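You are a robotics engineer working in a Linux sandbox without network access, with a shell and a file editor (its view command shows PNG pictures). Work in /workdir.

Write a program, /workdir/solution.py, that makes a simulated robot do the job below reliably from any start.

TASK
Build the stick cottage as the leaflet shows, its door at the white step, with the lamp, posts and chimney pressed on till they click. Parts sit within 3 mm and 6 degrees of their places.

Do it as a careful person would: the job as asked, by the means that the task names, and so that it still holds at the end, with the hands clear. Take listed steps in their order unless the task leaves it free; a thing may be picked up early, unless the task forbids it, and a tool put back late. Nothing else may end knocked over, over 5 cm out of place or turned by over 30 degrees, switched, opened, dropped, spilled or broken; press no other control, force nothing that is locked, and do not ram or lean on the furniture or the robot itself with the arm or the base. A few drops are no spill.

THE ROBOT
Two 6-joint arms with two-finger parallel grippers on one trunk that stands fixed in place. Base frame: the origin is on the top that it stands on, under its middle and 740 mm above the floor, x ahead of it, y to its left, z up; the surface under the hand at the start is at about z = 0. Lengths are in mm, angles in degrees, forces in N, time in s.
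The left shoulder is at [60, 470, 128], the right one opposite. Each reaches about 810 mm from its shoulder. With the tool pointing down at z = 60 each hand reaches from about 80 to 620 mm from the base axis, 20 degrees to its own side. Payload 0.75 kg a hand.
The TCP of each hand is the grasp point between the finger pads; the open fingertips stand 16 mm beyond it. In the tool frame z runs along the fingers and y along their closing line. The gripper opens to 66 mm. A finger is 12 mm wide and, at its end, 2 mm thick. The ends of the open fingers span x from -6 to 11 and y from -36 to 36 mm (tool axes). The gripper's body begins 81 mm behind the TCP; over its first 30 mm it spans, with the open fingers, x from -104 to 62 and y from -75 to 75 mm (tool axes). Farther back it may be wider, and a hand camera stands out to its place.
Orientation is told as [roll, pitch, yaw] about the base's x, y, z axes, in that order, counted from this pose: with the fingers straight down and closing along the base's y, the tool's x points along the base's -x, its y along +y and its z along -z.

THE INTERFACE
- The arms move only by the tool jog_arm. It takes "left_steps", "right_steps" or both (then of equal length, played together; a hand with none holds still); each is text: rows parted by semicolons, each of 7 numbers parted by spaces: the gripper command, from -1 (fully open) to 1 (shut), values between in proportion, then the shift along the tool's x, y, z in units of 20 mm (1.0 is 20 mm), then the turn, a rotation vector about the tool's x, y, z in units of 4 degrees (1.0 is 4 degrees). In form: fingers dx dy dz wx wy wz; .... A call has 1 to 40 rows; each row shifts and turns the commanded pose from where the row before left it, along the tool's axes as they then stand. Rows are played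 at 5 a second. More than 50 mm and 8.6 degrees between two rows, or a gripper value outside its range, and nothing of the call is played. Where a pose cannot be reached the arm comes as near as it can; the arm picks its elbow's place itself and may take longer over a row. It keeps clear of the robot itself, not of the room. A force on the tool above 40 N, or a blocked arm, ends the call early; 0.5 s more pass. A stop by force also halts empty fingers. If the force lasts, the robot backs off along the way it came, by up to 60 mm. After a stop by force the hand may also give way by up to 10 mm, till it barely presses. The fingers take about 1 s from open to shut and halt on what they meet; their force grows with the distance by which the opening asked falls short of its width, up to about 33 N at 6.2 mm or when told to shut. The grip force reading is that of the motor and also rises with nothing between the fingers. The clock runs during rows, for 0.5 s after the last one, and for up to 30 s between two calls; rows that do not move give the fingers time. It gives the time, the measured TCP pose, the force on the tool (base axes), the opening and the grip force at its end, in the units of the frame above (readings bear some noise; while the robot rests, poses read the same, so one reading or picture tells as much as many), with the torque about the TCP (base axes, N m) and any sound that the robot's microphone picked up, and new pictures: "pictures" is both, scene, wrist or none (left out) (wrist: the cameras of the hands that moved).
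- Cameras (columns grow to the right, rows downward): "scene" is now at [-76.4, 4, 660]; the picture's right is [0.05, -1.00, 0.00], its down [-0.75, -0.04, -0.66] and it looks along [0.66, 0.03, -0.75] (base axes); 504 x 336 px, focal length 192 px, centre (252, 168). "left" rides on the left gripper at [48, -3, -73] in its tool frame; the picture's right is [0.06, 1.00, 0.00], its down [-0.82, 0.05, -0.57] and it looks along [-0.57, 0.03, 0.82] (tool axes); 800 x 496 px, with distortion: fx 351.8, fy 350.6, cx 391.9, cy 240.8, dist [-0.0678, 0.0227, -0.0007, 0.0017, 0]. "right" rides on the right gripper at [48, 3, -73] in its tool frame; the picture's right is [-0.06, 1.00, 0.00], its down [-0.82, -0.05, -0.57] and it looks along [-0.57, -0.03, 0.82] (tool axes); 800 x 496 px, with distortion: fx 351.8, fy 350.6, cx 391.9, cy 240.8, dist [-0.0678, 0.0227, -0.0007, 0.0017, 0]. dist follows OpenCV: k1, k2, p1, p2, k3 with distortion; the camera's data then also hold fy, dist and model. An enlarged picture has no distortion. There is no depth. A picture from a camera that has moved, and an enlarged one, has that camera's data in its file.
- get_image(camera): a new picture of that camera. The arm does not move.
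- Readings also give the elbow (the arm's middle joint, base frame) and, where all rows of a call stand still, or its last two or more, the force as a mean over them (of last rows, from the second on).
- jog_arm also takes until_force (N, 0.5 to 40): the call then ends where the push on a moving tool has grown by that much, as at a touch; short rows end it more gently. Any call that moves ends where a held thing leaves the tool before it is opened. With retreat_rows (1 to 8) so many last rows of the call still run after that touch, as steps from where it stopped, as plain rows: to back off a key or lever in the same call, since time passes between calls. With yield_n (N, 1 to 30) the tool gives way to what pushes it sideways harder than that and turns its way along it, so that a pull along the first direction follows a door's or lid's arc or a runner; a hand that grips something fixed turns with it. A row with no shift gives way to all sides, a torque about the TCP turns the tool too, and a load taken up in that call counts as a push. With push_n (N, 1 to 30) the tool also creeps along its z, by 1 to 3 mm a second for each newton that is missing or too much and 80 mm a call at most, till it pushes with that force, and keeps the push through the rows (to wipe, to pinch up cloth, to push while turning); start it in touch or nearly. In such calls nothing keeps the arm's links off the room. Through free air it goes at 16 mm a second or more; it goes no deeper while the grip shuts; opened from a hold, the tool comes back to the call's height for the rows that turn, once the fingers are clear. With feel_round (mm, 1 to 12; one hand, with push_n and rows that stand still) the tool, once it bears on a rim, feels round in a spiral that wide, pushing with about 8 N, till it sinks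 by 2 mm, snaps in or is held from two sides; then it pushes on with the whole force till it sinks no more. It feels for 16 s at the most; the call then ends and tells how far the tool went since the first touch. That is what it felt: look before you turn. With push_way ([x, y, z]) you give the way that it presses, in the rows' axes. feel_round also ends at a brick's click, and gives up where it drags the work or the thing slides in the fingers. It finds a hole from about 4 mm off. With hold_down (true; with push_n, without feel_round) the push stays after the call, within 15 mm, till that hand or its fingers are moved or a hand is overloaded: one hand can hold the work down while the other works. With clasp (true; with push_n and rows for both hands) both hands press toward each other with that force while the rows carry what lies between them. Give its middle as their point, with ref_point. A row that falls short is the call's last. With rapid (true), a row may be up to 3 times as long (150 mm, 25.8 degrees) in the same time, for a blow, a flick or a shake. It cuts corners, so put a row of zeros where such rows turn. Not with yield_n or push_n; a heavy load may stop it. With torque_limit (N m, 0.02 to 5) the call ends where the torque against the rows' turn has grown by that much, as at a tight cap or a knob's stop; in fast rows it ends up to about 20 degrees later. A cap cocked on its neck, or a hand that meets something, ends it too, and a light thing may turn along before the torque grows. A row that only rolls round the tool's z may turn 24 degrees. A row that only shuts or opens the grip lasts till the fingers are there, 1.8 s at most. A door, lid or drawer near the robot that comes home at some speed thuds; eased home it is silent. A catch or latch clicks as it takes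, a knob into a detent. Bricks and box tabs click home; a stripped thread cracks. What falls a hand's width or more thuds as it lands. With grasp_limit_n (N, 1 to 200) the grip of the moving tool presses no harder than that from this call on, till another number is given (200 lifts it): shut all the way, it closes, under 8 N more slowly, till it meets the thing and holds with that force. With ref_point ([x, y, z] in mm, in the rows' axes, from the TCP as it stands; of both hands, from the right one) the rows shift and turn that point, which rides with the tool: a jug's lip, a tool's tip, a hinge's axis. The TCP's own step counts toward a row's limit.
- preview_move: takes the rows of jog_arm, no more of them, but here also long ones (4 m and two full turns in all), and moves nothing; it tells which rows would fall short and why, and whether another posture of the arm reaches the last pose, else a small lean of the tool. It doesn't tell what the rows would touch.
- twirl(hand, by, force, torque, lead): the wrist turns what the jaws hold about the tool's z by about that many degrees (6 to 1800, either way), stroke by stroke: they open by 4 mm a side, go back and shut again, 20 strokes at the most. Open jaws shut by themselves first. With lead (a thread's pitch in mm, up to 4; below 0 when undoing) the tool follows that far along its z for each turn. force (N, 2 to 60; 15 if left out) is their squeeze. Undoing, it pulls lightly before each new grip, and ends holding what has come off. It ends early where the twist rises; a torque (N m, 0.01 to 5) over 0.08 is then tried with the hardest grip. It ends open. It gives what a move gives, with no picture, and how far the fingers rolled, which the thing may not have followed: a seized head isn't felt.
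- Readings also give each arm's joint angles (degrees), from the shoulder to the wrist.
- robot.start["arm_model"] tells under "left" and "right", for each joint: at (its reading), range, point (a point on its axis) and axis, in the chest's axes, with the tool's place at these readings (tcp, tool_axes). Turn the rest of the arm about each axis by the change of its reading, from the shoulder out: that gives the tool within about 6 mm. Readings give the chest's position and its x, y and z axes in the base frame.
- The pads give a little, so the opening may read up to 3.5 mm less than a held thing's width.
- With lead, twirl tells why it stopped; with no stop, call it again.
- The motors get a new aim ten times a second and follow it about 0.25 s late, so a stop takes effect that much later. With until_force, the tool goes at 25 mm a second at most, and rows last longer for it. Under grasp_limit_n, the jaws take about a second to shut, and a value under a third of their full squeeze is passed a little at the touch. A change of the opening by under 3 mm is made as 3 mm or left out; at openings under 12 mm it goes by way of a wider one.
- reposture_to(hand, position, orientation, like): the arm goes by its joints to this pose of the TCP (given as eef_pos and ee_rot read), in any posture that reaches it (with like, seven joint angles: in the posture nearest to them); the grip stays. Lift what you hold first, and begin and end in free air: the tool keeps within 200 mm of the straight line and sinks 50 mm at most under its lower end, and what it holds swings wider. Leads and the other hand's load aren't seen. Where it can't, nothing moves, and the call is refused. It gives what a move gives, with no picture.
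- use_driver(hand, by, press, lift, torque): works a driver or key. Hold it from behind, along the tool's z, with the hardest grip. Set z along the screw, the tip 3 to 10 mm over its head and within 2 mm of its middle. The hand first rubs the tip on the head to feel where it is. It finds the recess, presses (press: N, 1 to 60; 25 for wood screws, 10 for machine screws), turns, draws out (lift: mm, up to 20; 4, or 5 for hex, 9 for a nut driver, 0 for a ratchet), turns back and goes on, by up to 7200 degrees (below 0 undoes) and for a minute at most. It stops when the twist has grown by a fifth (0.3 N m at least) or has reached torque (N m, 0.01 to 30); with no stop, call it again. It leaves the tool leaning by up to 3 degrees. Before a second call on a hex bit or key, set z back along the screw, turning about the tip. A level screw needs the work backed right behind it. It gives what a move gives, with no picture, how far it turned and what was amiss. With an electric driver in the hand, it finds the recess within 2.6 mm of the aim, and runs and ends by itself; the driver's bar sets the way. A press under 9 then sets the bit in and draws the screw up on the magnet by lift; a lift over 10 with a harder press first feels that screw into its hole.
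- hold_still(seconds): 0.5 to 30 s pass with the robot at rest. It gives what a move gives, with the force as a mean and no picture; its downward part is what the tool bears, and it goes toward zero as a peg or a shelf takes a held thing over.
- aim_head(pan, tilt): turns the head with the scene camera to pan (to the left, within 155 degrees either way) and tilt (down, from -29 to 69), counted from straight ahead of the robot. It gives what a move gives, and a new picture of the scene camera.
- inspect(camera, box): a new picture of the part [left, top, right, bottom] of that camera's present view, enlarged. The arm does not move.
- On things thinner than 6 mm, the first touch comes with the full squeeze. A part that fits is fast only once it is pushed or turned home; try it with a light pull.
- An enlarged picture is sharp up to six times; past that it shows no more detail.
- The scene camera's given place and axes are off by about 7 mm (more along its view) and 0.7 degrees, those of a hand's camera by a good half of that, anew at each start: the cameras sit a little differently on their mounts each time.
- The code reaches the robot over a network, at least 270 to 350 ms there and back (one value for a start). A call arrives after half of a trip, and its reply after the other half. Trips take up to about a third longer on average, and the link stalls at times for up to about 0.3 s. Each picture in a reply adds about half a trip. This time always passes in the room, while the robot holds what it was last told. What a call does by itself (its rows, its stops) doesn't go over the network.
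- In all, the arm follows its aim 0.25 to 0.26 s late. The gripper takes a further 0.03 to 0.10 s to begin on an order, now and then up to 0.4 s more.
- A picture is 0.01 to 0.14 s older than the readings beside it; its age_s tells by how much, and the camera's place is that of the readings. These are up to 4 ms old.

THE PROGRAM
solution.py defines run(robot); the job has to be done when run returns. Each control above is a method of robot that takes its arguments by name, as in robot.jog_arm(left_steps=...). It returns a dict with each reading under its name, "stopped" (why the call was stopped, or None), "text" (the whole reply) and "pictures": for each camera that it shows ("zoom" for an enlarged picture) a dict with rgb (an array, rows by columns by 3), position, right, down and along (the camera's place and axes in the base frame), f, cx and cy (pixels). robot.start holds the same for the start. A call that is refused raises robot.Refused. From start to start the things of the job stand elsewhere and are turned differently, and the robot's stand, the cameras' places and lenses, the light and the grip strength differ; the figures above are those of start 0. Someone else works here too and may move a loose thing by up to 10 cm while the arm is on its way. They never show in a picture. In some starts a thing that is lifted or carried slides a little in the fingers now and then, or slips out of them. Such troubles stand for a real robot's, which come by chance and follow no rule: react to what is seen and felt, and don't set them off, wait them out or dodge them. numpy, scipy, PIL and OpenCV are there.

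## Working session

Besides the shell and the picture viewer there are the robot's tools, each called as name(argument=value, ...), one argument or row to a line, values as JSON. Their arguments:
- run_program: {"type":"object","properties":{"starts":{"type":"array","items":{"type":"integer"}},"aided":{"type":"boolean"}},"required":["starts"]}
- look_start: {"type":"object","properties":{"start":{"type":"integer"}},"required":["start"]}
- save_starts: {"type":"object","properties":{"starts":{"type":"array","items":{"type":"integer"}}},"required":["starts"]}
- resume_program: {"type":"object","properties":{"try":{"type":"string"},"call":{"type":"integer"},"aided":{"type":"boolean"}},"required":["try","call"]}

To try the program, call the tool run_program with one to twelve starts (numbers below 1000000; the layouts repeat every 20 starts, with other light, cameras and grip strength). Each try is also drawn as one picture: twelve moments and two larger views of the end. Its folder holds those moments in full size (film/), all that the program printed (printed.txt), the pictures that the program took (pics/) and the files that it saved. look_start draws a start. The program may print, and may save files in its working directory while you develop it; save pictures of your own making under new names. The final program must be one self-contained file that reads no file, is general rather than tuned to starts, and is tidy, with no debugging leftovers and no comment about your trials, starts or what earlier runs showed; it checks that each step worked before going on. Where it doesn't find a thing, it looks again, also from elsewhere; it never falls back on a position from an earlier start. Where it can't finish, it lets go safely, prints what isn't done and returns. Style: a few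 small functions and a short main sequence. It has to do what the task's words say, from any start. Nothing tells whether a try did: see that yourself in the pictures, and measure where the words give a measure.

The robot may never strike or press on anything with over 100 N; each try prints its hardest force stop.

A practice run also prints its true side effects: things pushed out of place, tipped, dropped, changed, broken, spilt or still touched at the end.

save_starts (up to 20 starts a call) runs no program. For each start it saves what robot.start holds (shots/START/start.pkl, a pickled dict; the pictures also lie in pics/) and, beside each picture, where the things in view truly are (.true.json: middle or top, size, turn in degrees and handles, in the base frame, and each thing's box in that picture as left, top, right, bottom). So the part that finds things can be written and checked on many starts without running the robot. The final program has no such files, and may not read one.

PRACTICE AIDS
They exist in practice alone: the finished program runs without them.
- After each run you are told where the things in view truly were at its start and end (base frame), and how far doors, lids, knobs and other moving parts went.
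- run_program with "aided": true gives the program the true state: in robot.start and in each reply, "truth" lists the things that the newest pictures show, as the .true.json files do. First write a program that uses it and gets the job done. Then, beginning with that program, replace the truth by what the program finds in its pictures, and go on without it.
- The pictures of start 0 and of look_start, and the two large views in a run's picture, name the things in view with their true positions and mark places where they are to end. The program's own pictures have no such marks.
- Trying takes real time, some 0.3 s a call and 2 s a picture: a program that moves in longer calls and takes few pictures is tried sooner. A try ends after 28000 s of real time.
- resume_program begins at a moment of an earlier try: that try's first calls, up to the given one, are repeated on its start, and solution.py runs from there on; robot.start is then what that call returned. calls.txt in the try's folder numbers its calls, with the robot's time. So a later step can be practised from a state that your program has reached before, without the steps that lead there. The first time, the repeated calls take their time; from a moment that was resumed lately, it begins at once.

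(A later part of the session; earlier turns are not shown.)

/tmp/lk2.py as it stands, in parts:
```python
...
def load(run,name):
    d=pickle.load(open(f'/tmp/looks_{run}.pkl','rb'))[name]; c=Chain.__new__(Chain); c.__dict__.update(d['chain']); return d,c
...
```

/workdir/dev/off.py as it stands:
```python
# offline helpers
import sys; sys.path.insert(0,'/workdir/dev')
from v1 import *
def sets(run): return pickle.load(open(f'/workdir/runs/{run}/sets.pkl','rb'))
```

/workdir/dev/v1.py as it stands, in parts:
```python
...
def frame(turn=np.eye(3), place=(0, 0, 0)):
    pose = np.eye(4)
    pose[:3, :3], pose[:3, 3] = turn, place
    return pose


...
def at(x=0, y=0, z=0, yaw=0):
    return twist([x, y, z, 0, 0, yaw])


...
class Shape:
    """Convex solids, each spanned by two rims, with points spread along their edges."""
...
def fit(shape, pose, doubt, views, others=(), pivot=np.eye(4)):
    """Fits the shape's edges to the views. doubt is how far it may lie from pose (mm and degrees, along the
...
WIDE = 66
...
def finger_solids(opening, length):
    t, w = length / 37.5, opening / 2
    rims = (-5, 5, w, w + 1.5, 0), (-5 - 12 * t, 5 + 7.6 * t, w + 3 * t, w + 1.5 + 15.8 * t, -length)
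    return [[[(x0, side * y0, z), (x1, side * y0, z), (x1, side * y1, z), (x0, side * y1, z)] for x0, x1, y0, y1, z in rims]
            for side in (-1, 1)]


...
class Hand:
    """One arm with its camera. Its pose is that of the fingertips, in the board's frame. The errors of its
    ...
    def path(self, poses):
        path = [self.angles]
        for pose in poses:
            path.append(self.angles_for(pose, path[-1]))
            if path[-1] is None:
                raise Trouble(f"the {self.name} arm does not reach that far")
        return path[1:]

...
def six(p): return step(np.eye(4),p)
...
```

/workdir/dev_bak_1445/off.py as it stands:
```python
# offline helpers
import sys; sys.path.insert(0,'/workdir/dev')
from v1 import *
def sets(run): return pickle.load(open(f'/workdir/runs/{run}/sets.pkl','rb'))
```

```bash
cd /workdir; cat > /tmp/ey.py <<'E'
exec(open('/workdir/dev/off.py').read())
import glob,os
F=Shape(*finger_solids(WIDE,37.5))
for n in sorted(int(os.path.basename(d)) for d in glob.glob('/workdir/shots/*')):
    st=pickle.load(open(f'/workdir/shots/{n}/start.pkl','rb'))
    class R: start=st
    out=''
    for name in('left','right'):
        h=Hand(R,name,np.eye(4))
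        p,s=fit(F,np.eye(4),[3,3,3,.3,.3,.3],[h.view])
        p2,s2=fit(F,np.eye(4),[5,5,6,.3,.3,.3],[h.view])
        p3,s3=fit(F,p,[3,3,4,.3,.3,.3],[h.view])
        out+=f' | {six(p)[:3]} {s:.2f} {six(p2)[:3]} {s2:.2f} {six(p3)[:3]} {s3:.2f}'.ljust(82)
    print(str(n).ljust(4),out)
E
./py /tmp/ey.py
```

```text
0     | [-6.27  0.02  2.58] 0.57 [-6.28  0.03  2.61] 0.57 [-6.31  0.03  2.67] 0.57      | [-4.09  0.43  8.19] 0.56 [-4.11  0.45  8.24] 0.56 [-4.13  0.44  8.28] 0.56     
1     | [-2.26  1.42 -1.26] 0.58 [-2.27  1.42 -1.26] 0.58 [-2.25  1.42 -1.32] 0.58      | [1.23 0.76 2.67] 0.58 [1.23 0.76 2.69] 0.58 [1.24 0.75 2.68] 0.58              
2     | [-1.51 -1.93  6.39] 0.58 [-1.52 -1.93  6.47] 0.58 [-1.51 -1.92  6.54] 0.59      | [-6.38 -0.4   3.09] 0.55 [-6.39 -0.4   3.11] 0.55 [-6.44 -0.44  3.18] 0.55     
3     | [-0.59  1.39 -0.92] 0.57 [-0.59  1.39 -0.92] 0.57 [-0.6   1.38 -0.91] 0.56      | [-2.69  0.99  5.54] 0.57 [-2.7   0.99  5.58] 0.57 [-2.74  0.98  5.61] 0.57     
4     | [ 0.71 -2.25  6.31] 0.55 [ 0.7  -2.25  6.35] 0.55 [ 0.71 -2.27  6.36] 0.56      | [ 3.35  2.49 -2.67] 0.58 [ 3.35  2.49 -2.69] 0.58 [ 3.34  2.49 -2.69] 0.58     
5     | [ 4.89  3.39 -0.5 ] 0.58 [ 4.89  3.39 -0.5 ] 0.58 [ 4.9   3.39 -0.53] 0.58      | [ 0.72 -1.24 -2.75] 0.55 [ 0.73 -1.24 -2.77] 0.55 [ 0.71 -1.23 -2.76] 0.56     
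6     | [ 0.19 -1.6  -0.7 ] 0.54 [ 0.19 -1.6  -0.7 ] 0.54 [ 0.16 -1.58 -0.66] 0.55      | [1.11 1.62 1.75] 0.56 [1.11 1.62 1.76] 0.56 [1.11 1.6  1.77] 0.56              
7     | [-0.05 -1.73 -1.32] 0.56 [-0.04 -1.73 -1.33] 0.56 [-0.05 -1.75 -1.26] 0.56      | [-0.58  0.63  3.34] 0.57 [-0.59  0.63  3.36] 0.57 [-0.59  0.62  3.38] 0.57     
8     | [-0.82 -0.67 -1.21] 0.58 [-0.82 -0.67 -1.22] 0.58 [-0.79 -0.66 -1.22] 0.59      | [ 4.5   3.23 -6.25] 0.58 [ 4.5   3.23 -6.26] 0.58 [ 4.5   3.24 -6.27] 0.58     
9     | [ 2.06  2.71 -2.22] 0.58 [ 2.07  2.71 -2.23] 0.58 [ 2.09  2.71 -2.24] 0.57      | [-2.71 -2.63  7.69] 0.57 [-2.72 -2.63  7.71] 0.57 [-2.83 -2.6   7.94] 0.56     
10    | [ 0.41 -2.07 -5.39] 0.40 [ 0.42 -2.09 -5.29] 0.40 [-3.48 -4.78  3.23] 0.54      | [ 4.74  3.3  -7.06] 0.59 [ 4.74  3.3  -7.08] 0.59 [ 4.75  3.3  -7.1 ] 0.59     
11    | [ 2.16 -0.38  1.25] 0.46 [-1.41 -3.54 12.08] 0.57 [ 2.19 -0.31  1.21] 0.46      | [ 2.74 -3.34 -1.97] 0.58 [ 2.74 -3.34 -1.98] 0.58 [ 2.73 -3.35 -1.97] 0.57     
12    | [ 0.38 -5.5   1.26] 0.59 [ 0.38 -5.5   1.25] 0.58 [ 0.37 -5.51  1.27] 0.58      | [-3.15 -0.84  1.93] 0.57 [-3.15 -0.84  1.95] 0.57 [-3.18 -0.83  1.97] 0.57     
13    | [1.24 1.84 2.37] 0.14 [ 8.76 -2.64 -1.49] 0.45 [ 7.4  -1.22  2.72] 0.38         | [-0.7   0.72 -0.73] 0.56 [-0.7   0.72 -0.73] 0.56 [-0.69  0.71 -0.74] 0.56     
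14    | [-1.11 -2.33 -0.6 ] 0.58 [-1.12 -2.34 -0.57] 0.59 [-1.15 -2.31 -0.54] 0.60      | [ 3.68 -4.79 -1.65] 0.56 [ 3.69 -4.8  -1.67] 0.56 [ 3.66 -4.81 -1.65] 0.56     
15    | [-2.05 -0.79  1.67] 0.55 [-2.06 -0.79  1.69] 0.55 [-2.07 -0.77  1.76] 0.54      | [ 0.04  1.72 -0.15] 0.55 [ 0.04  1.72 -0.15] 0.55 [ 0.04  1.7  -0.14] 0.55     
16    | [-0.48 -0.5   0.66] 0.56 [-0.48 -0.5   0.67] 0.56 [-0.48 -0.5   0.67] 0.56      | [-0.16 -2.52 -3.66] 0.58 [-0.16 -2.52 -3.68] 0.58 [-0.18 -2.52 -3.66] 0.58     
17    | [-3.   -2.37  1.93] 0.57 [-3.   -2.37  1.94] 0.57 [-3.02 -2.37  1.95] 0.57      | [ 4.69 -0.11 -1.17] 0.57 [ 4.7  -0.11 -1.18] 0.57 [ 4.71 -0.12 -1.19] 0.58     
18    | [ 3.79  1.27 -2.03] 0.56 [ 3.8   1.27 -2.05] 0.57 [ 3.82  1.26 -2.04] 0.57      | [-0.42 -4.68  2.18] 0.56 [-0.42 -4.69  2.19] 0.56 [-0.4  -4.68  2.2 ] 0.56     
19    | [0.77 2.06 1.96] 0.57 [0.77 2.06 1.96] 0.57 [0.78 2.08 1.96] 0.57               | [-0.92 -0.6   0.33] 0.54 [-0.92 -0.6   0.33] 0.54 [-0.95 -0.61  0.35] 0.54     
20    | [-2.42  3.79  7.87] 0.56 [-2.44  3.79  7.93] 0.56 [-2.45  3.79  7.95] 0.56      | [-1.79  2.05  0.67] 0.52 [-1.79  2.05  0.67] 0.52 [-1.81  2.03  0.64] 0.53     
21    | [4.33 2.34 1.31] 0.60 [4.33 2.34 1.31] 0.61 [4.31 2.33 1.33] 0.59               | [ 3.66 -0.7   0.33] 0.57 [ 3.66 -0.7   0.31] 0.57 [ 3.67 -0.71  0.38] 0.57     
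22    | [ 1.09 -0.44 -2.47] 0.58 [ 1.09 -0.44 -2.47] 0.58 [ 1.1  -0.41 -2.48] 0.57      | [-4.82  3.95  1.8 ] 0.57 [-4.83  3.95  1.82] 0.57 [-4.88  3.96  1.84] 0.57     
23    | [-3.88 -2.13  3.27] 0.34 [ 0.87 -5.28 -7.37] 0.56 [-3.92 -2.13  3.31] 0.33      | [ 2.02  0.76 -5.46] 0.54 [ 2.03  0.77 -5.49] 0.55 [ 2.03  0.75 -5.46] 0.54     
24    | [-3.15  0.31 -2.13] 0.37 [-7.24 -2.14  6.43] 0.55 [-7.23 -2.13  6.39] 0.55      | [ 0.26 -1.26 -4.8 ] 0.56 [ 0.27 -1.26 -4.82] 0.56 [ 0.25 -1.26 -4.81] 0.56     
25    | [ 2.88  1.29 -6.72] 0.43 [ 3.84  2.18 -9.63] 0.57 [ 3.82  2.18 -9.66] 0.58      | [ 1.94 -3.62 -2.7 ] 0.57 [ 1.94 -3.62 -2.71] 0.57 [ 1.92 -3.63 -2.69] 0.57     
26    | [-1.92 -3.87  3.27] 0.56 [-1.93 -3.87  3.29] 0.56 [-1.94 -3.87  3.32] 0.56      | [-5.94  0.09 11.06] 0.54 [-5.97  0.09 11.15] 0.54 [-6.    0.08 11.19] 0.55     
27    | [2.83 0.79 1.78] 0.56 [2.83 0.79 1.78] 0.56 [2.81 0.81 1.8 ] 0.56               | [ 3.89 -1.52  2.77] 0.59 [ 3.89 -1.52  2.78] 0.58 [ 3.89 -1.52  2.79] 0.58     
28    | [-3.81  2.67 -1.59] 0.57 [-3.81  2.67 -1.59] 0.57 [-3.84  2.68 -1.56] 0.58      | [-3.14 -1.4   8.49] 0.57 [-3.16 -1.4   8.55] 0.57 [-3.21 -1.41  8.59] 0.57     
29    | [ 6.49  0.77 -4.96] 0.57 [ 6.5   0.78 -5.01] 0.57 [ 6.52  0.76 -5.  ] 0.56      | [ 0.21 -2.7  -8.55] 0.39 [-2.83 -5.41 -1.9 ] 0.57 [-2.81 -5.42 -1.96] 0.57     
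30    | [ 0.82 -4.67 -0.09] 0.58 [ 0.82 -4.67 -0.1 ] 0.59 [ 0.8  -4.69 -0.08] 0.59      | [-1.46 -0.92  6.38] 0.58 [-1.47 -0.91  6.39] 0.57 [-1.52 -0.93  6.46] 0.57     
31    | [-3.34 -3.16  0.64] 0.57 [-3.34 -3.17  0.66] 0.57 [-3.4  -3.19  0.79] 0.55      | [-4.34 -1.04  3.62] 0.58 [-4.35 -1.04  3.65] 0.58 [-4.39 -1.05  3.68] 0.58     
32    | [ 4.16 -4.42  0.11] 0.38 [ 4.43 -4.68 -0.66] 0.37 [ 6.01 -6.18 -5.63] 0.58      | [-2.72  3.51  0.72] 0.56 [-2.73  3.52  0.73] 0.56 [-2.72  3.5   0.74] 0.56     
33    | [-4.84  1.05  2.04] 0.58 [-4.84  1.05  2.06] 0.57 [-4.9   1.05  2.07] 0.58      | [ 0.79 -0.55 -2.21] 0.56 [ 0.79 -0.55 -2.22] 0.57 [ 0.79 -0.54 -2.21] 0.56     
34    | [ 1.77  1.54 -5.91] 0.58 [ 1.78  1.54 -5.94] 0.58 [ 1.76  1.54 -5.95] 0.57      | [ 0.59  1.49 -6.  ] 0.57 [ 0.59  1.49 -6.03] 0.56 [ 0.57  1.48 -6.02] 0.57     
35    | [ 0.55 -0.66  0.45] 0.56 [ 0.55 -0.66  0.46] 0.56 [ 0.54 -0.65  0.48] 0.54      | [ 3.96 -3.93 -4.2 ] 0.57 [ 3.96 -3.93 -4.22] 0.57 [ 3.93 -3.93 -4.19] 0.57     
36    | [ 1.22  0.65 -5.95] 0.58 [ 1.23  0.65 -5.98] 0.59 [ 1.18  0.64 -5.97] 0.58      | [-1.28 -5.03 -1.12] 0.49 [-1.65 -5.43  0.13] 0.58 [-1.66 -5.42  0.11] 0.58     
37    | [ 2.92 -4.99 -2.74] 0.21 [ 1.81 -4.99 -8.14] 0.38 [-1.31 -7.76 -0.82] 0.58      | [-0.99 -1.27 -0.13] 0.56 [-0.99 -1.27 -0.13] 0.56 [-1.03 -1.28 -0.12] 0.57     
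38    | [-0.96  0.13 -5.46] 0.56 [-0.95  0.13 -5.47] 0.56 [-0.97  0.12 -5.47] 0.56      | [-0.61 -4.14  7.  ] 0.58 [-0.62 -4.15  7.03] 0.58 [-0.67 -4.14  7.05] 0.58     
39    | [-1.51  0.59  2.92] 0.51 [-1.52  0.59  2.95] 0.51 [-1.51  0.59  2.94] 0.51      | [ 6.72  0.08 -6.72] 0.57 [ 6.74  0.08 -6.76] 0.58 [ 6.75  0.07 -6.78] 0.57     
1040  | [-0.13  0.2  -5.25] 0.42 [ 0.16  3.14 -6.  ] 0.39 [ 1.5   1.55 -9.75] 0.59      | [-2.64 -1.3   1.92] 0.56 [-2.65 -1.3   1.94] 0.56 [-2.69 -1.31  1.96] 0.56     
1041  | [0.27 1.84 3.57] 0.59 [0.26 1.84 3.59] 0.59 [0.27 1.89 3.59] 0.59               | [ 2.87 -3.56 -4.33] 0.47 [ 0.25 -6.92  3.98] 0.58 [ 0.29 -6.87  4.05] 0.58     
1042  | [-1.6  -2.03 -0.91] 0.58 [-1.6  -2.03 -0.91] 0.58 [-1.56 -1.99 -0.9 ] 0.58      | [-2.61 -3.16  3.82] 0.56 [-2.62 -3.16  3.85] 0.56 [-2.62 -3.18  3.87] 0.56     
1043  | [ 5.06 -2.83 -1.96] 0.58 [ 5.07 -2.83 -1.97] 0.58 [ 5.08 -2.81 -1.98] 0.58      | [-0.98 -1.82  3.64] 0.57 [-0.98 -1.82  3.66] 0.57 [-0.99 -1.83  3.69] 0.56     
1044  | [ 1.8  -0.84  2.25] 0.56 [ 1.8  -0.84  2.27] 0.56 [ 1.8  -0.84  2.26] 0.55      | [-4.48 -0.88 -4.07] 0.58 [-4.47 -0.87 -4.13] 0.58 [-4.53 -0.88 -4.13] 0.58     
1045  | [ 2.85  0.6  -1.89] 0.58 [ 2.85  0.6  -1.9 ] 0.58 [ 2.86  0.62 -1.94] 0.58      | [-2.44 -1.05  7.8 ] 0.56 [-2.46 -1.05  7.89] 0.56 [-2.49 -1.05  7.92] 0.56     
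1046  | [-0.39  1.27 -2.3 ] 0.57 [-0.38  1.27 -2.31] 0.57 [-0.39  1.27 -2.3 ] 0.57      | [ 6.19  0.62 -0.51] 0.59 [ 6.2   0.62 -0.51] 0.59 [ 6.17  0.61 -0.51] 0.59     
1047  | [-2.26 -2.69 -4.96] 0.39 [-2.2  -2.43 -5.76] 0.41 [-5.91 -5.28  2.77] 0.51      | [-1.55 -0.74 -0.85] 0.57 [-1.55 -0.74 -0.86] 0.57 [-1.57 -0.75 -0.82] 0.57     
1048  | [-1.33 -2.32  1.7 ] 0.58 [-1.33 -2.32  1.71] 0.58 [-1.35 -2.31  1.72] 0.58      | [ 2.31 -0.21 -1.82] 0.58 [ 2.31 -0.21 -1.83] 0.58 [ 2.3  -0.21 -1.83] 0.58     
1049  | [-1.59  5.27  0.74] 0.58 [-1.59  5.27  0.76] 0.58 [-1.61  5.25  0.77] 0.58      | [ 5.46  3.59 -3.08] 0.58 [ 5.47  3.59 -3.11] 0.58 [ 5.4   3.58 -3.07] 0.58     
1050  | [ 0.66 -1.9   3.35] 0.56 [ 0.67 -1.89  3.32] 0.56 [ 0.67 -1.91  3.36] 0.56      | [-0.94 -2.87 -3.3 ] 0.58 [-0.94 -2.87 -3.29] 0.58 [-0.97 -2.88 -3.29] 0.59     
1051  | [-3.18 -2.47  0.3 ] 0.57 [-3.19 -2.47  0.31] 0.57 [-3.22 -2.48  0.3 ] 0.57      | [ 2.26 -1.04 -9.12] 0.57 [ 2.27 -1.04 -9.16] 0.58 [ 2.28 -1.04 -9.16] 0.58     
1052  | [0.73 3.24 1.71] 0.13 [ 8.81 -1.97 -3.92] 0.57 [6.81 0.24 3.07] 0.36            | [ 3.35  3.46 -6.41] 0.57 [ 3.36  3.46 -6.44] 0.57 [ 3.34  3.48 -6.44] 0.58     
1053  | [-0.66 -1.96  2.35] 0.57 [-0.66 -1.96  2.35] 0.57 [-0.66 -1.96  2.38] 0.57      | [ 3.73 -2.99 -6.06] 0.56 [ 3.74 -2.99 -6.09] 0.56 [ 3.72 -2.98 -6.08] 0.56     
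1054  | [-4.01  5.73 -0.23] 0.57 [-4.02  5.73 -0.22] 0.57 [-4.04  5.74 -0.2 ] 0.57      | [ 2.18  1.35 -1.78] 0.58 [ 2.19  1.35 -1.79] 0.58 [ 2.15  1.34 -1.79] 0.58     
1055  | [ 5.52 -1.97  3.66] 0.58 [ 5.51 -1.97  3.72] 0.59 [ 5.54 -1.96  3.71] 0.58      | [ 0.64 -1.19  0.56] 0.58 [ 0.64 -1.19  0.56] 0.58 [ 0.61 -1.2   0.59] 0.58     
1056  | [0.19 0.23 3.42] 0.57 [0.19 0.23 3.43] 0.57 [0.18 0.23 3.44] 0.57               | [ 0.99  1.93 -2.99] 0.58 [ 0.99  1.93 -3.  ] 0.58 [ 0.97  1.91 -3.01] 0.58     
1057  | [ 1.51 -0.84  0.56] 0.59 [ 1.51 -0.84  0.56] 0.59 [ 1.51 -0.84  0.54] 0.59      | [-2.27 -0.42  2.82] 0.56 [-2.27 -0.42  2.83] 0.56 [-2.28 -0.43  2.85] 0.56     
1058  | [-2.51 -3.81  2.12] 0.54 [-2.51 -3.81  2.14] 0.54 [-2.52 -3.79  2.14] 0.55      | [-0.92  3.93 -1.4 ] 0.58 [-0.92  3.93 -1.4 ] 0.58 [-0.91  3.95 -1.4 ] 0.58     
1059  | [-1.31  2.79 -0.88] 0.52 [-1.31  2.79 -0.88] 0.52 [-1.34  2.79 -0.87] 0.51      | [ 6.58  0.68 -5.45] 0.56 [ 6.61  0.68 -5.55] 0.56 [ 6.6   0.67 -5.5 ] 0.56     
```

```bash
cd /workdir; cat > /tmp/ey2.py <<'E'
exec(open('/workdir/dev/off.py').read())
import glob,os,itertools,time
F=Shape(*finger_solids(WIDE,37.5))
for n in sorted(int(os.path.basename(d)) for d in glob.glob('/workdir/shots/*')):
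    st=pickle.load(open(f'/workdir/shots/{n}/start.pkl','rb'))
    class R: start=st
    out=''
    for name in('left','right'):
        h=Hand(R,name,np.eye(4)); t=time.time()
        fits=[fit(F,at(*s),[3,3,3,.3,.3,.3],[h.view]) for s in itertools.product((-5,0,5),repeat=3)]
        p,s=max(fits,key=lambda e:e[1])
        agree=sum(norm(q[:3,3]-p[:3,3])<1 for q,_ in fits)
        rest=max([x for q,x in fits if norm(q[:3,3]-p[:3,3])>=1.5],default=0)
        p3,s3=fit(F,frame(np.eye(3),p[:3,3]),[3,3,3,.3,.3,.3],[h.view])
        out+=f' | {six(p)} {s:.2f} n{agree} next {rest:.2f} {six(p3)[:3]-six(p)[:3]} {time.time()-t:.1f}s'.ljust(95)
    print(str(n).ljust(4),out)
E
./py /tmp/ey2.py
```

```text
0     | [-6.26  0.02  2.53 -0.03 -0.06  0.09] 0.58 n13 next 0.39 [-0.04  0.01  0.13] 0.8s            | [-4.09  0.44  8.17 -0.1  -0.06 -0.06] 0.57 n9 next 0.46 [-0.04 -0.    0.13] 0.8s            
1     | [-2.29  1.43 -1.2  -0.13 -0.02 -0.02] 0.58 n16 next 0.39 [ 0.03 -0.01 -0.08] 0.8s            | [ 1.25  0.75  2.6   0.16  0.07 -0.13] 0.59 n21 next 0.48 [-0.02  0.    0.08] 0.8s           
2     | [-1.48 -1.94  6.27 -0.01  0.2   0.31] 0.59 n10 next 0.49 [-0.06 -0.01  0.22] 0.8s            | [-6.39 -0.42  3.08  0.51 -0.12 -0.29] 0.57 n13 next 0.45 [-0.02  0.02  0.07] 0.8s           
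3     | [-0.6   1.39 -0.9   0.05 -0.04 -0.2 ] 0.57 n22 next 0.43 [ 0.01  0.   -0.02] 0.8s            | [-2.7   0.98  5.56  0.11 -0.16 -0.08] 0.57 n17 next 0.47 [-0.01  0.01  0.04] 0.8s           
4     | [ 0.72 -2.25  6.28  0.08  0.08 -0.21] 0.57 n17 next 0.44 [-0.02 -0.    0.08] 0.8s            | [ 3.34  2.49 -2.67  0.04 -0.17 -0.12] 0.58 n22 next 0.27 [ 0.01  0.   -0.03] 0.8s           
5     | [ 4.94  3.34 -0.71 -0.35  0.09  0.01] 0.59 n14 next 0.44 [-0.05  0.06  0.2 ] 0.8s            | [ 0.72 -1.25 -2.78  0.15 -0.12  0.22] 0.56 n20 next 0.38 [0.   0.   0.01] 0.8s              
6     | [ 0.18 -1.61 -0.69 -0.24 -0.16  0.34] 0.54 n21 next 0.38 [-0.01  0.    0.04] 0.8s            | [ 1.12  1.62  1.7   0.05  0.06 -0.21] 0.57 n20 next 0.46 [-0.02 -0.    0.08] 0.8s           
7     | [-0.11 -1.72 -1.13  0.02  0.03 -0.21] 0.57 n15 next 0.41 [ 0.04 -0.02 -0.15] 0.8s            | [-0.59  0.63  3.38  0.15 -0.03 -0.08] 0.57 n17 next 0.41 [ 0.01  0.   -0.01] 0.8s           
8     | [-0.83 -0.67 -1.22 -0.12  0.25  0.12] 0.58 n21 next 0.40 [0.   0.   0.01] 0.8s               | [ 4.51  3.23 -6.28 -0.08 -0.01  0.14] 0.58 n10 next 0.39 [ 0. -0. -0.] 0.8s                 
9     | [ 2.09  2.73 -2.16  0.08  0.24 -0.03] 0.58 n21 next 0.40 [-0.02 -0.02 -0.07] 0.8s            | [-2.72 -2.66  7.71  0.08 -0.3   0.24] 0.58 n5 next 0.49 [-0.05  0.04  0.2 ] 0.8s            
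10    | [-3.45 -4.81  3.21 -0.12 -0.36  0.18] 0.54 n9 next 0.41 [-0.02  0.    0.08] 0.8s             | [ 4.74  3.3  -7.09 -0.15  0.    0.05] 0.59 n11 next 0.48 [ 0.    0.   -0.01] 0.8s           
11    | [-1.41 -3.55 12.02  0.12  0.09  0.02] 0.57 n5 next 0.47 [-0.02  0.02  0.08] 0.8s             | [ 2.73 -3.34 -1.96  0.35 -0.06 -0.15] 0.58 n15 next 0.46 [ 0.01  0.   -0.02] 0.8s           
12    | [ 0.38 -5.5   1.24  0.22 -0.   -0.04] 0.59 n12 next 0.39 [-0.01 -0.01  0.03] 0.8s            | [-3.14 -0.84  1.91  0.2  -0.13  0.2 ] 0.57 n15 next 0.38 [-0.01  0.    0.05] 0.8s           
13    | [ 9.24 -3.21 -3.18  0.04  0.06  0.24] 0.58 n4 next 0.45 [ 0.   -0.   -0.01] 0.8s             | [-0.71  0.72 -0.71  0.17  0.04 -0.17] 0.56 n21 next 0.39 [ 0.01  0.01 -0.02] 0.8s           
14    | [-1.06 -2.31 -0.82 -0.34 -0.13  0.3 ] 0.59 n14 next 0.38 [-0.08 -0.02  0.28] 0.8s            | [ 3.69 -4.79 -1.69  0.25 -0.14 -0.1 ] 0.56 n11 next 0.46 [ 0.   -0.    0.01] 0.8s           
15    | [-2.03 -0.79  1.6  -0.1   0.01  0.23] 0.56 n14 next 0.43 [-0.05 -0.    0.15] 0.8s            | [ 0.04  1.72 -0.15  0.2  -0.01 -0.28] 0.55 n23 next 0.37 [0.01 0.   0.  ] 0.8s              
16    | [-0.45 -0.53  0.52 -0.01  0.01  0.01] 0.58 n22 next 0.38 [-0.04  0.03  0.15] 0.8s            | [-0.16 -2.52 -3.69  0.16 -0.12  0.01] 0.58 n14 next 0.48 [ 0. -0.  0.] 0.8s                 
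17    | [-3.01 -2.37  1.96 -0.12 -0.05  0.06] 0.57 n14 next 0.39 [ 0.01  0.   -0.02] 0.8s            | [ 4.7  -0.11 -1.21  0.06  0.09 -0.16] 0.58 n16 next 0.43 [-0.    0.    0.02] 0.8s           
18    | [ 3.82  1.26 -2.12  0.04  0.14 -0.12] 0.58 n16 next 0.39 [-0.02  0.01  0.08] 0.8s            | [-0.41 -4.69  2.14  0.1   0.12  0.1 ] 0.57 n14 next 0.39 [-0.01 -0.    0.05] 0.8s           
19    | [ 0.76  2.06  1.98 -0.16  0.04  0.21] 0.57 n20 next 0.43 [ 0.  0. -0.] 0.8s                  | [-0.91 -0.6   0.29  0.13 -0.16 -0.05] 0.54 n19 next 0.43 [-0.    0.    0.04] 0.8s           
20    | [-2.42  3.79  7.86  0.02 -0.09 -0.07] 0.57 n15 next 0.39 [-0.02  0.    0.09] 0.8s            | [-1.74  1.97  0.38  0.19 -0.15 -0.37] 0.54 n15 next 0.43 [-0.06  0.09  0.28] 0.8s           
21    | [ 4.33  2.34  1.32 -0.05 -0.08 -0.08] 0.61 n14 next 0.47 [ 0.   -0.   -0.01] 0.8s            | [ 3.67 -0.7   0.26 -0.04  0.13 -0.1 ] 0.57 n11 next 0.48 [ 0.   -0.    0.01] 0.8s           
22    | [ 1.08 -0.44 -2.48 -0.12  0.1   0.42] 0.58 n11 next 0.44 [ 0.01  0.01 -0.  ] 0.8s            | [-4.82  3.95  1.81 -0.01 -0.26  0.17] 0.57 n12 next 0.39 [-0.01  0.    0.01] 0.8s           
23    | [ 0.87 -5.26 -7.36  0.07 -0.17  0.22] 0.58 n6 next 0.39 [ 0.06 -0.02 -0.2 ] 0.8s             | [ 2.03  0.77 -5.53  0.15  0.   -0.15] 0.55 n14 next 0.45 [-0.01 -0.01  0.14] 0.8s           
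24    | [-7.22 -2.14  6.33  0.04 -0.06  0.18] 0.55 n7 next 0.38 [-0.04  0.    0.12] 0.8s             | [ 0.26 -1.27 -4.79  0.11 -0.07  0.06] 0.57 n15 next 0.47 [ 0.01  0.01 -0.04] 0.8s           
25    | [ 3.85  2.17 -9.65 -0.3  -0.11  0.29] 0.58 n8 next 0.45 [0.   0.   0.01] 0.8s                | [ 1.86 -3.6  -2.34  0.14 -0.14 -0.19] 0.58 n14 next 0.38 [ 0.08 -0.02 -0.34] 0.8s           
26    | [-1.91 -3.88  3.25 -0.23 -0.04  0.11] 0.57 n13 next 0.41 [-0.01  0.01  0.05] 0.8s            | [-5.96  0.08 11.12  0.12 -0.12 -0.16] 0.55 n8 next 0.45 [-0.02  0.    0.07] 0.8s            
27    | [ 2.84  0.79  1.76 -0.1  -0.08  0.28] 0.57 n18 next 0.42 [-0.   -0.    0.02] 0.8s            | [ 3.89 -1.53  2.77  0.09  0.04  0.16] 0.59 n13 next 0.42 [-0.    0.    0.01] 0.8s           
28    | [-3.82  2.67 -1.59 -0.48 -0.05  0.18] 0.57 n15 next 0.39 [0.   0.01 0.01] 0.8s               | [-3.15 -1.41  8.5   0.07 -0.24 -0.15] 0.57 n9 next 0.48 [-0.02  0.    0.08] 0.8s            
29    | [ 6.51  0.78 -5.02  0.16  0.12 -0.18] 0.57 n9 next 0.47 [-0.   -0.    0.01] 0.8s             | [-2.82 -5.41 -1.96  0.21  0.02 -0.07] 0.57 n8 next 0.47 [-0.01 -0.    0.04] 0.8s            
30    | [ 0.82 -4.67 -0.09  0.5  -0.07 -0.27] 0.59 n11 next 0.45 [-0.01  0.    0.02] 0.8s            | [-1.46 -0.91  6.38  0.16 -0.24 -0.16] 0.58 n12 next 0.47 [-0.02  0.    0.08] 0.8s           
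31    | [-3.33 -3.17  0.62 -0.2  -0.1   0.34] 0.57 n12 next 0.38 [-0.06 -0.05  0.23] 0.8s            | [-4.33 -1.05  3.59  0.2  -0.19 -0.07] 0.58 n15 next 0.40 [-0.02  0.    0.07] 0.8s           
32    | [ 6.04 -6.21 -5.6   0.13 -0.22  0.17] 0.58 n6 next 0.38 [ 0.02  0.   -0.06] 0.8s             | [-2.72  3.51  0.7   0.03  0.06 -0.23] 0.56 n16 next 0.39 [-0.01  0.    0.04] 0.8s           
33    | [-4.82  1.05  1.98  0.16 -0.32 -0.02] 0.58 n18 next 0.38 [-0.03  0.    0.1 ] 0.8s            | [ 0.79 -0.55 -2.23  0.11  0.03  0.15] 0.57 n21 next 0.43 [0.   0.   0.01] 0.8s              
34    | [ 1.78  1.54 -5.94  0.03 -0.18 -0.03] 0.58 n18 next 0.38 [ 0.01  0.   -0.02] 0.8s            | [ 0.59  1.49 -6.02 -0.01 -0.18 -0.09] 0.57 n18 next 0.37 [ 0.   -0.01 -0.01] 0.8s           
35    | [ 0.57 -0.67  0.35  0.01  0.02  0.17] 0.57 n19 next 0.39 [-0.04  0.01  0.14] 0.8s            | [ 3.95 -3.93 -4.18  0.38 -0.16  0.04] 0.57 n13 next 0.44 [ 0.02  0.   -0.05] 0.8s           
36    | [ 1.23  0.64 -5.98 -0.03 -0.35 -0.21] 0.59 n17 next 0.44 [ 0.  0. -0.] 0.8s                  | [-1.6  -5.41 -0.06  0.14 -0.08  0.05] 0.59 n11 next 0.44 [-0.04 -0.01  0.15] 0.8s           
37    | [-1.35 -7.78 -0.76  0.02  0.18  0.21] 0.58 n7 next 0.38 [ 0.02 -0.   -0.04] 0.8s             | [-0.98 -1.26 -0.19  0.16 -0.31 -0.11] 0.59 n21 next 0.46 [-0.01 -0.01  0.06] 0.9s           
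38    | [-0.97  0.12 -5.46  0.12 -0.11 -0.04] 0.56 n16 next 0.39 [ 0.01  0.   -0.02] 0.8s            | [-0.6  -4.15  6.96 -0.1  -0.3   0.17] 0.59 n13 next 0.48 [-0.02 -0.    0.08] 0.8s           
39    | [-1.52  0.59  2.95  0.02 -0.01 -0.01] 0.53 n16 next 0.41 [0.   0.   0.01] 0.8s               | [ 6.73  0.08 -6.75 -0.01  0.07 -0.24] 0.58 n7 next 0.41 [ 0.01 -0.   -0.03] 0.8s            
1040  | [ 1.52  1.58 -9.79 -0.09  0.09 -0.01] 0.59 n7 next 0.48 [ 0.    0.01 -0.01] 0.8s             | [-2.65 -1.29  1.92  0.27 -0.2  -0.07] 0.59 n17 next 0.40 [-0.01 -0.01  0.03] 0.8s           
1041  | [ 0.26  1.84  3.59 -0.49  0.05  0.55] 0.59 n21 next 0.43 [0.   0.   0.02] 0.9s               | [ 0.25 -6.92  3.97  0.17  0.28 -0.04] 0.59 n9 next 0.47 [-0.   -0.    0.02] 0.8s            
1042  | [-1.6  -2.03 -0.94 -0.11  0.34  0.64] 0.58 n14 next 0.39 [-0.01  0.    0.04] 0.8s            | [-2.6  -3.16  3.8   0.43  0.02 -0.23] 0.56 n12 next 0.46 [-0.02 -0.    0.06] 0.8s           
1043  | [ 5.07 -2.83 -1.99 -0.17  0.04  0.45] 0.58 n12 next 0.33 [ 0.   -0.    0.01] 0.8s            | [-0.95 -1.82  3.59  0.33  0.05 -0.07] 0.58 n18 next 0.47 [-0.04  0.    0.07] 0.8s           
1044  | [ 1.8  -0.85  2.25  0.12 -0.02  0.05] 0.58 n19 next 0.42 [-0.    0.01  0.01] 0.8s            | [-4.48 -0.88 -4.1   0.24 -0.36 -0.1 ] 0.58 n11 next 0.40 [-0.01 -0.    0.03] 0.8s           
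1045  | [ 2.88  0.58 -2.   -0.17 -0.03  0.35] 0.59 n16 next 0.46 [-0.01  0.01  0.04] 0.8s            | [-2.45 -1.06  7.85 -0.04 -0.09  0.07] 0.56 n12 next 0.47 [-0.01  0.    0.07] 0.8s           
1046  | [-0.39  1.27 -2.28  0.16 -0.01  0.01] 0.58 n23 next 0.37 [ 0.01  0.   -0.02] 0.8s            | [ 6.2   0.61 -0.54  0.   -0.2  -0.12] 0.60 n10 next 0.48 [0.   0.01 0.02] 0.8s              
1047  | [-5.93 -5.27  2.75  0.2   0.01 -0.02] 0.50 n7 next 0.41 [-0.01  0.    0.06] 0.8s             | [-1.55 -0.75 -0.88  0.22 -0.04 -0.05] 0.57 n18 next 0.44 [-0.02 -0.    0.06] 0.8s           
1048  | [-1.31 -2.32  1.65  0.22 -0.12  0.15] 0.59 n16 next 0.41 [-0.02 -0.    0.06] 0.8s            | [ 2.32 -0.22 -1.84  0.1  -0.1   0.19] 0.59 n17 next 0.46 [-0.    0.    0.02] 0.8s           
1049  | [-1.59  5.27  0.73  0.08 -0.05 -0.37] 0.58 n15 next 0.33 [-0.01  0.01  0.03] 0.8s            | [ 5.49  3.59 -3.13 -0.12 -0.51 -0.19] 0.59 n9 next 0.47 [-0.01 -0.    0.02] 0.8s            
1050  | [ 0.65 -1.9   3.39  0.21  0.05 -0.18] 0.56 n13 next 0.46 [ 0.01  0.01 -0.02] 0.8s            | [-0.94 -2.87 -3.31  0.27 -0.19 -0.21] 0.59 n10 next 0.47 [0. 0. 0.] 0.8s                    
1051  | [-3.18 -2.47  0.29  0.07 -0.26 -0.09] 0.57 n13 next 0.39 [-0.   -0.    0.02] 0.8s            | [ 2.27 -1.04 -9.14  0.06  0.    0.06] 0.58 n14 next 0.38 [ 0.02 -0.   -0.03] 0.8s           
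1052  | [ 8.81 -1.98 -3.89  0.08  0.46  0.01] 0.58 n7 next 0.46 [ 0.01  0.   -0.03] 0.9s             | [ 3.36  3.46 -6.44 -0.22 -0.14  0.4 ] 0.59 n10 next 0.39 [ 0.    0.   -0.01] 0.8s           
1053  | [-0.58 -1.94  2.    0.04 -0.01 -0.17] 0.58 n17 next 0.40 [-0.09 -0.02  0.37] 0.8s            | [ 3.72 -2.99 -6.04  0.17 -0.12  0.09] 0.56 n11 next 0.43 [ 0.01  0.   -0.05] 0.8s           
1054  | [-4.03  5.73 -0.18 -0.19 -0.12  0.05] 0.58 n12 next 0.19 [ 0.01  0.   -0.03] 0.8s            | [ 2.18  1.34 -1.77 -0.04 -0.28 -0.04] 0.58 n20 next 0.41 [ 0.01  0.   -0.03] 0.8s           
1055  | [ 5.59 -1.99  3.36  0.1   0.24  0.09] 0.60 n11 next 0.49 [-0.07  0.01  0.32] 0.8s            | [ 0.63 -1.19  0.56  0.36 -0.17 -0.23] 0.59 n23 next 0.47 [0.01 0.   0.  ] 0.9s              
1056  | [0.24 0.22 3.34 0.03 0.04 0.11] 0.60 n18 next 0.40 [-0.05  0.    0.1 ] 0.8s                  | [ 0.99  1.93 -3.01  0.2  -0.14 -0.36] 0.58 n23 next 0.28 [0. 0. 0.] 0.8s                    
1057  | [ 1.49 -0.84  0.61  0.25 -0.03  0.12] 0.59 n20 next 0.39 [ 0.01  0.   -0.02] 0.8s            | [-2.25 -0.42  2.78  0.18 -0.01 -0.07] 0.57 n19 next 0.44 [-0.03 -0.    0.06] 0.8s           
1058  | [-2.54 -3.82  2.22 -0.17 -0.04  0.24] 0.55 n12 next 0.37 [ 0.01  0.   -0.03] 0.8s            | [-0.92  3.93 -1.42 -0.12  0.08  0.28] 0.58 n15 next 0.39 [-0.    0.    0.02] 0.8s           
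1059  | [-1.32  2.79 -0.87 -0.12 -0.1  -0.04] 0.52 n16 next 0.38 [ 0.01  0.   -0.01] 0.8s            | [ 6.6   0.68 -5.5   0.01  0.03 -0.1 ] 0.57 n7 next 0.45 [-0.    0.    0.01] 0.8s            
```

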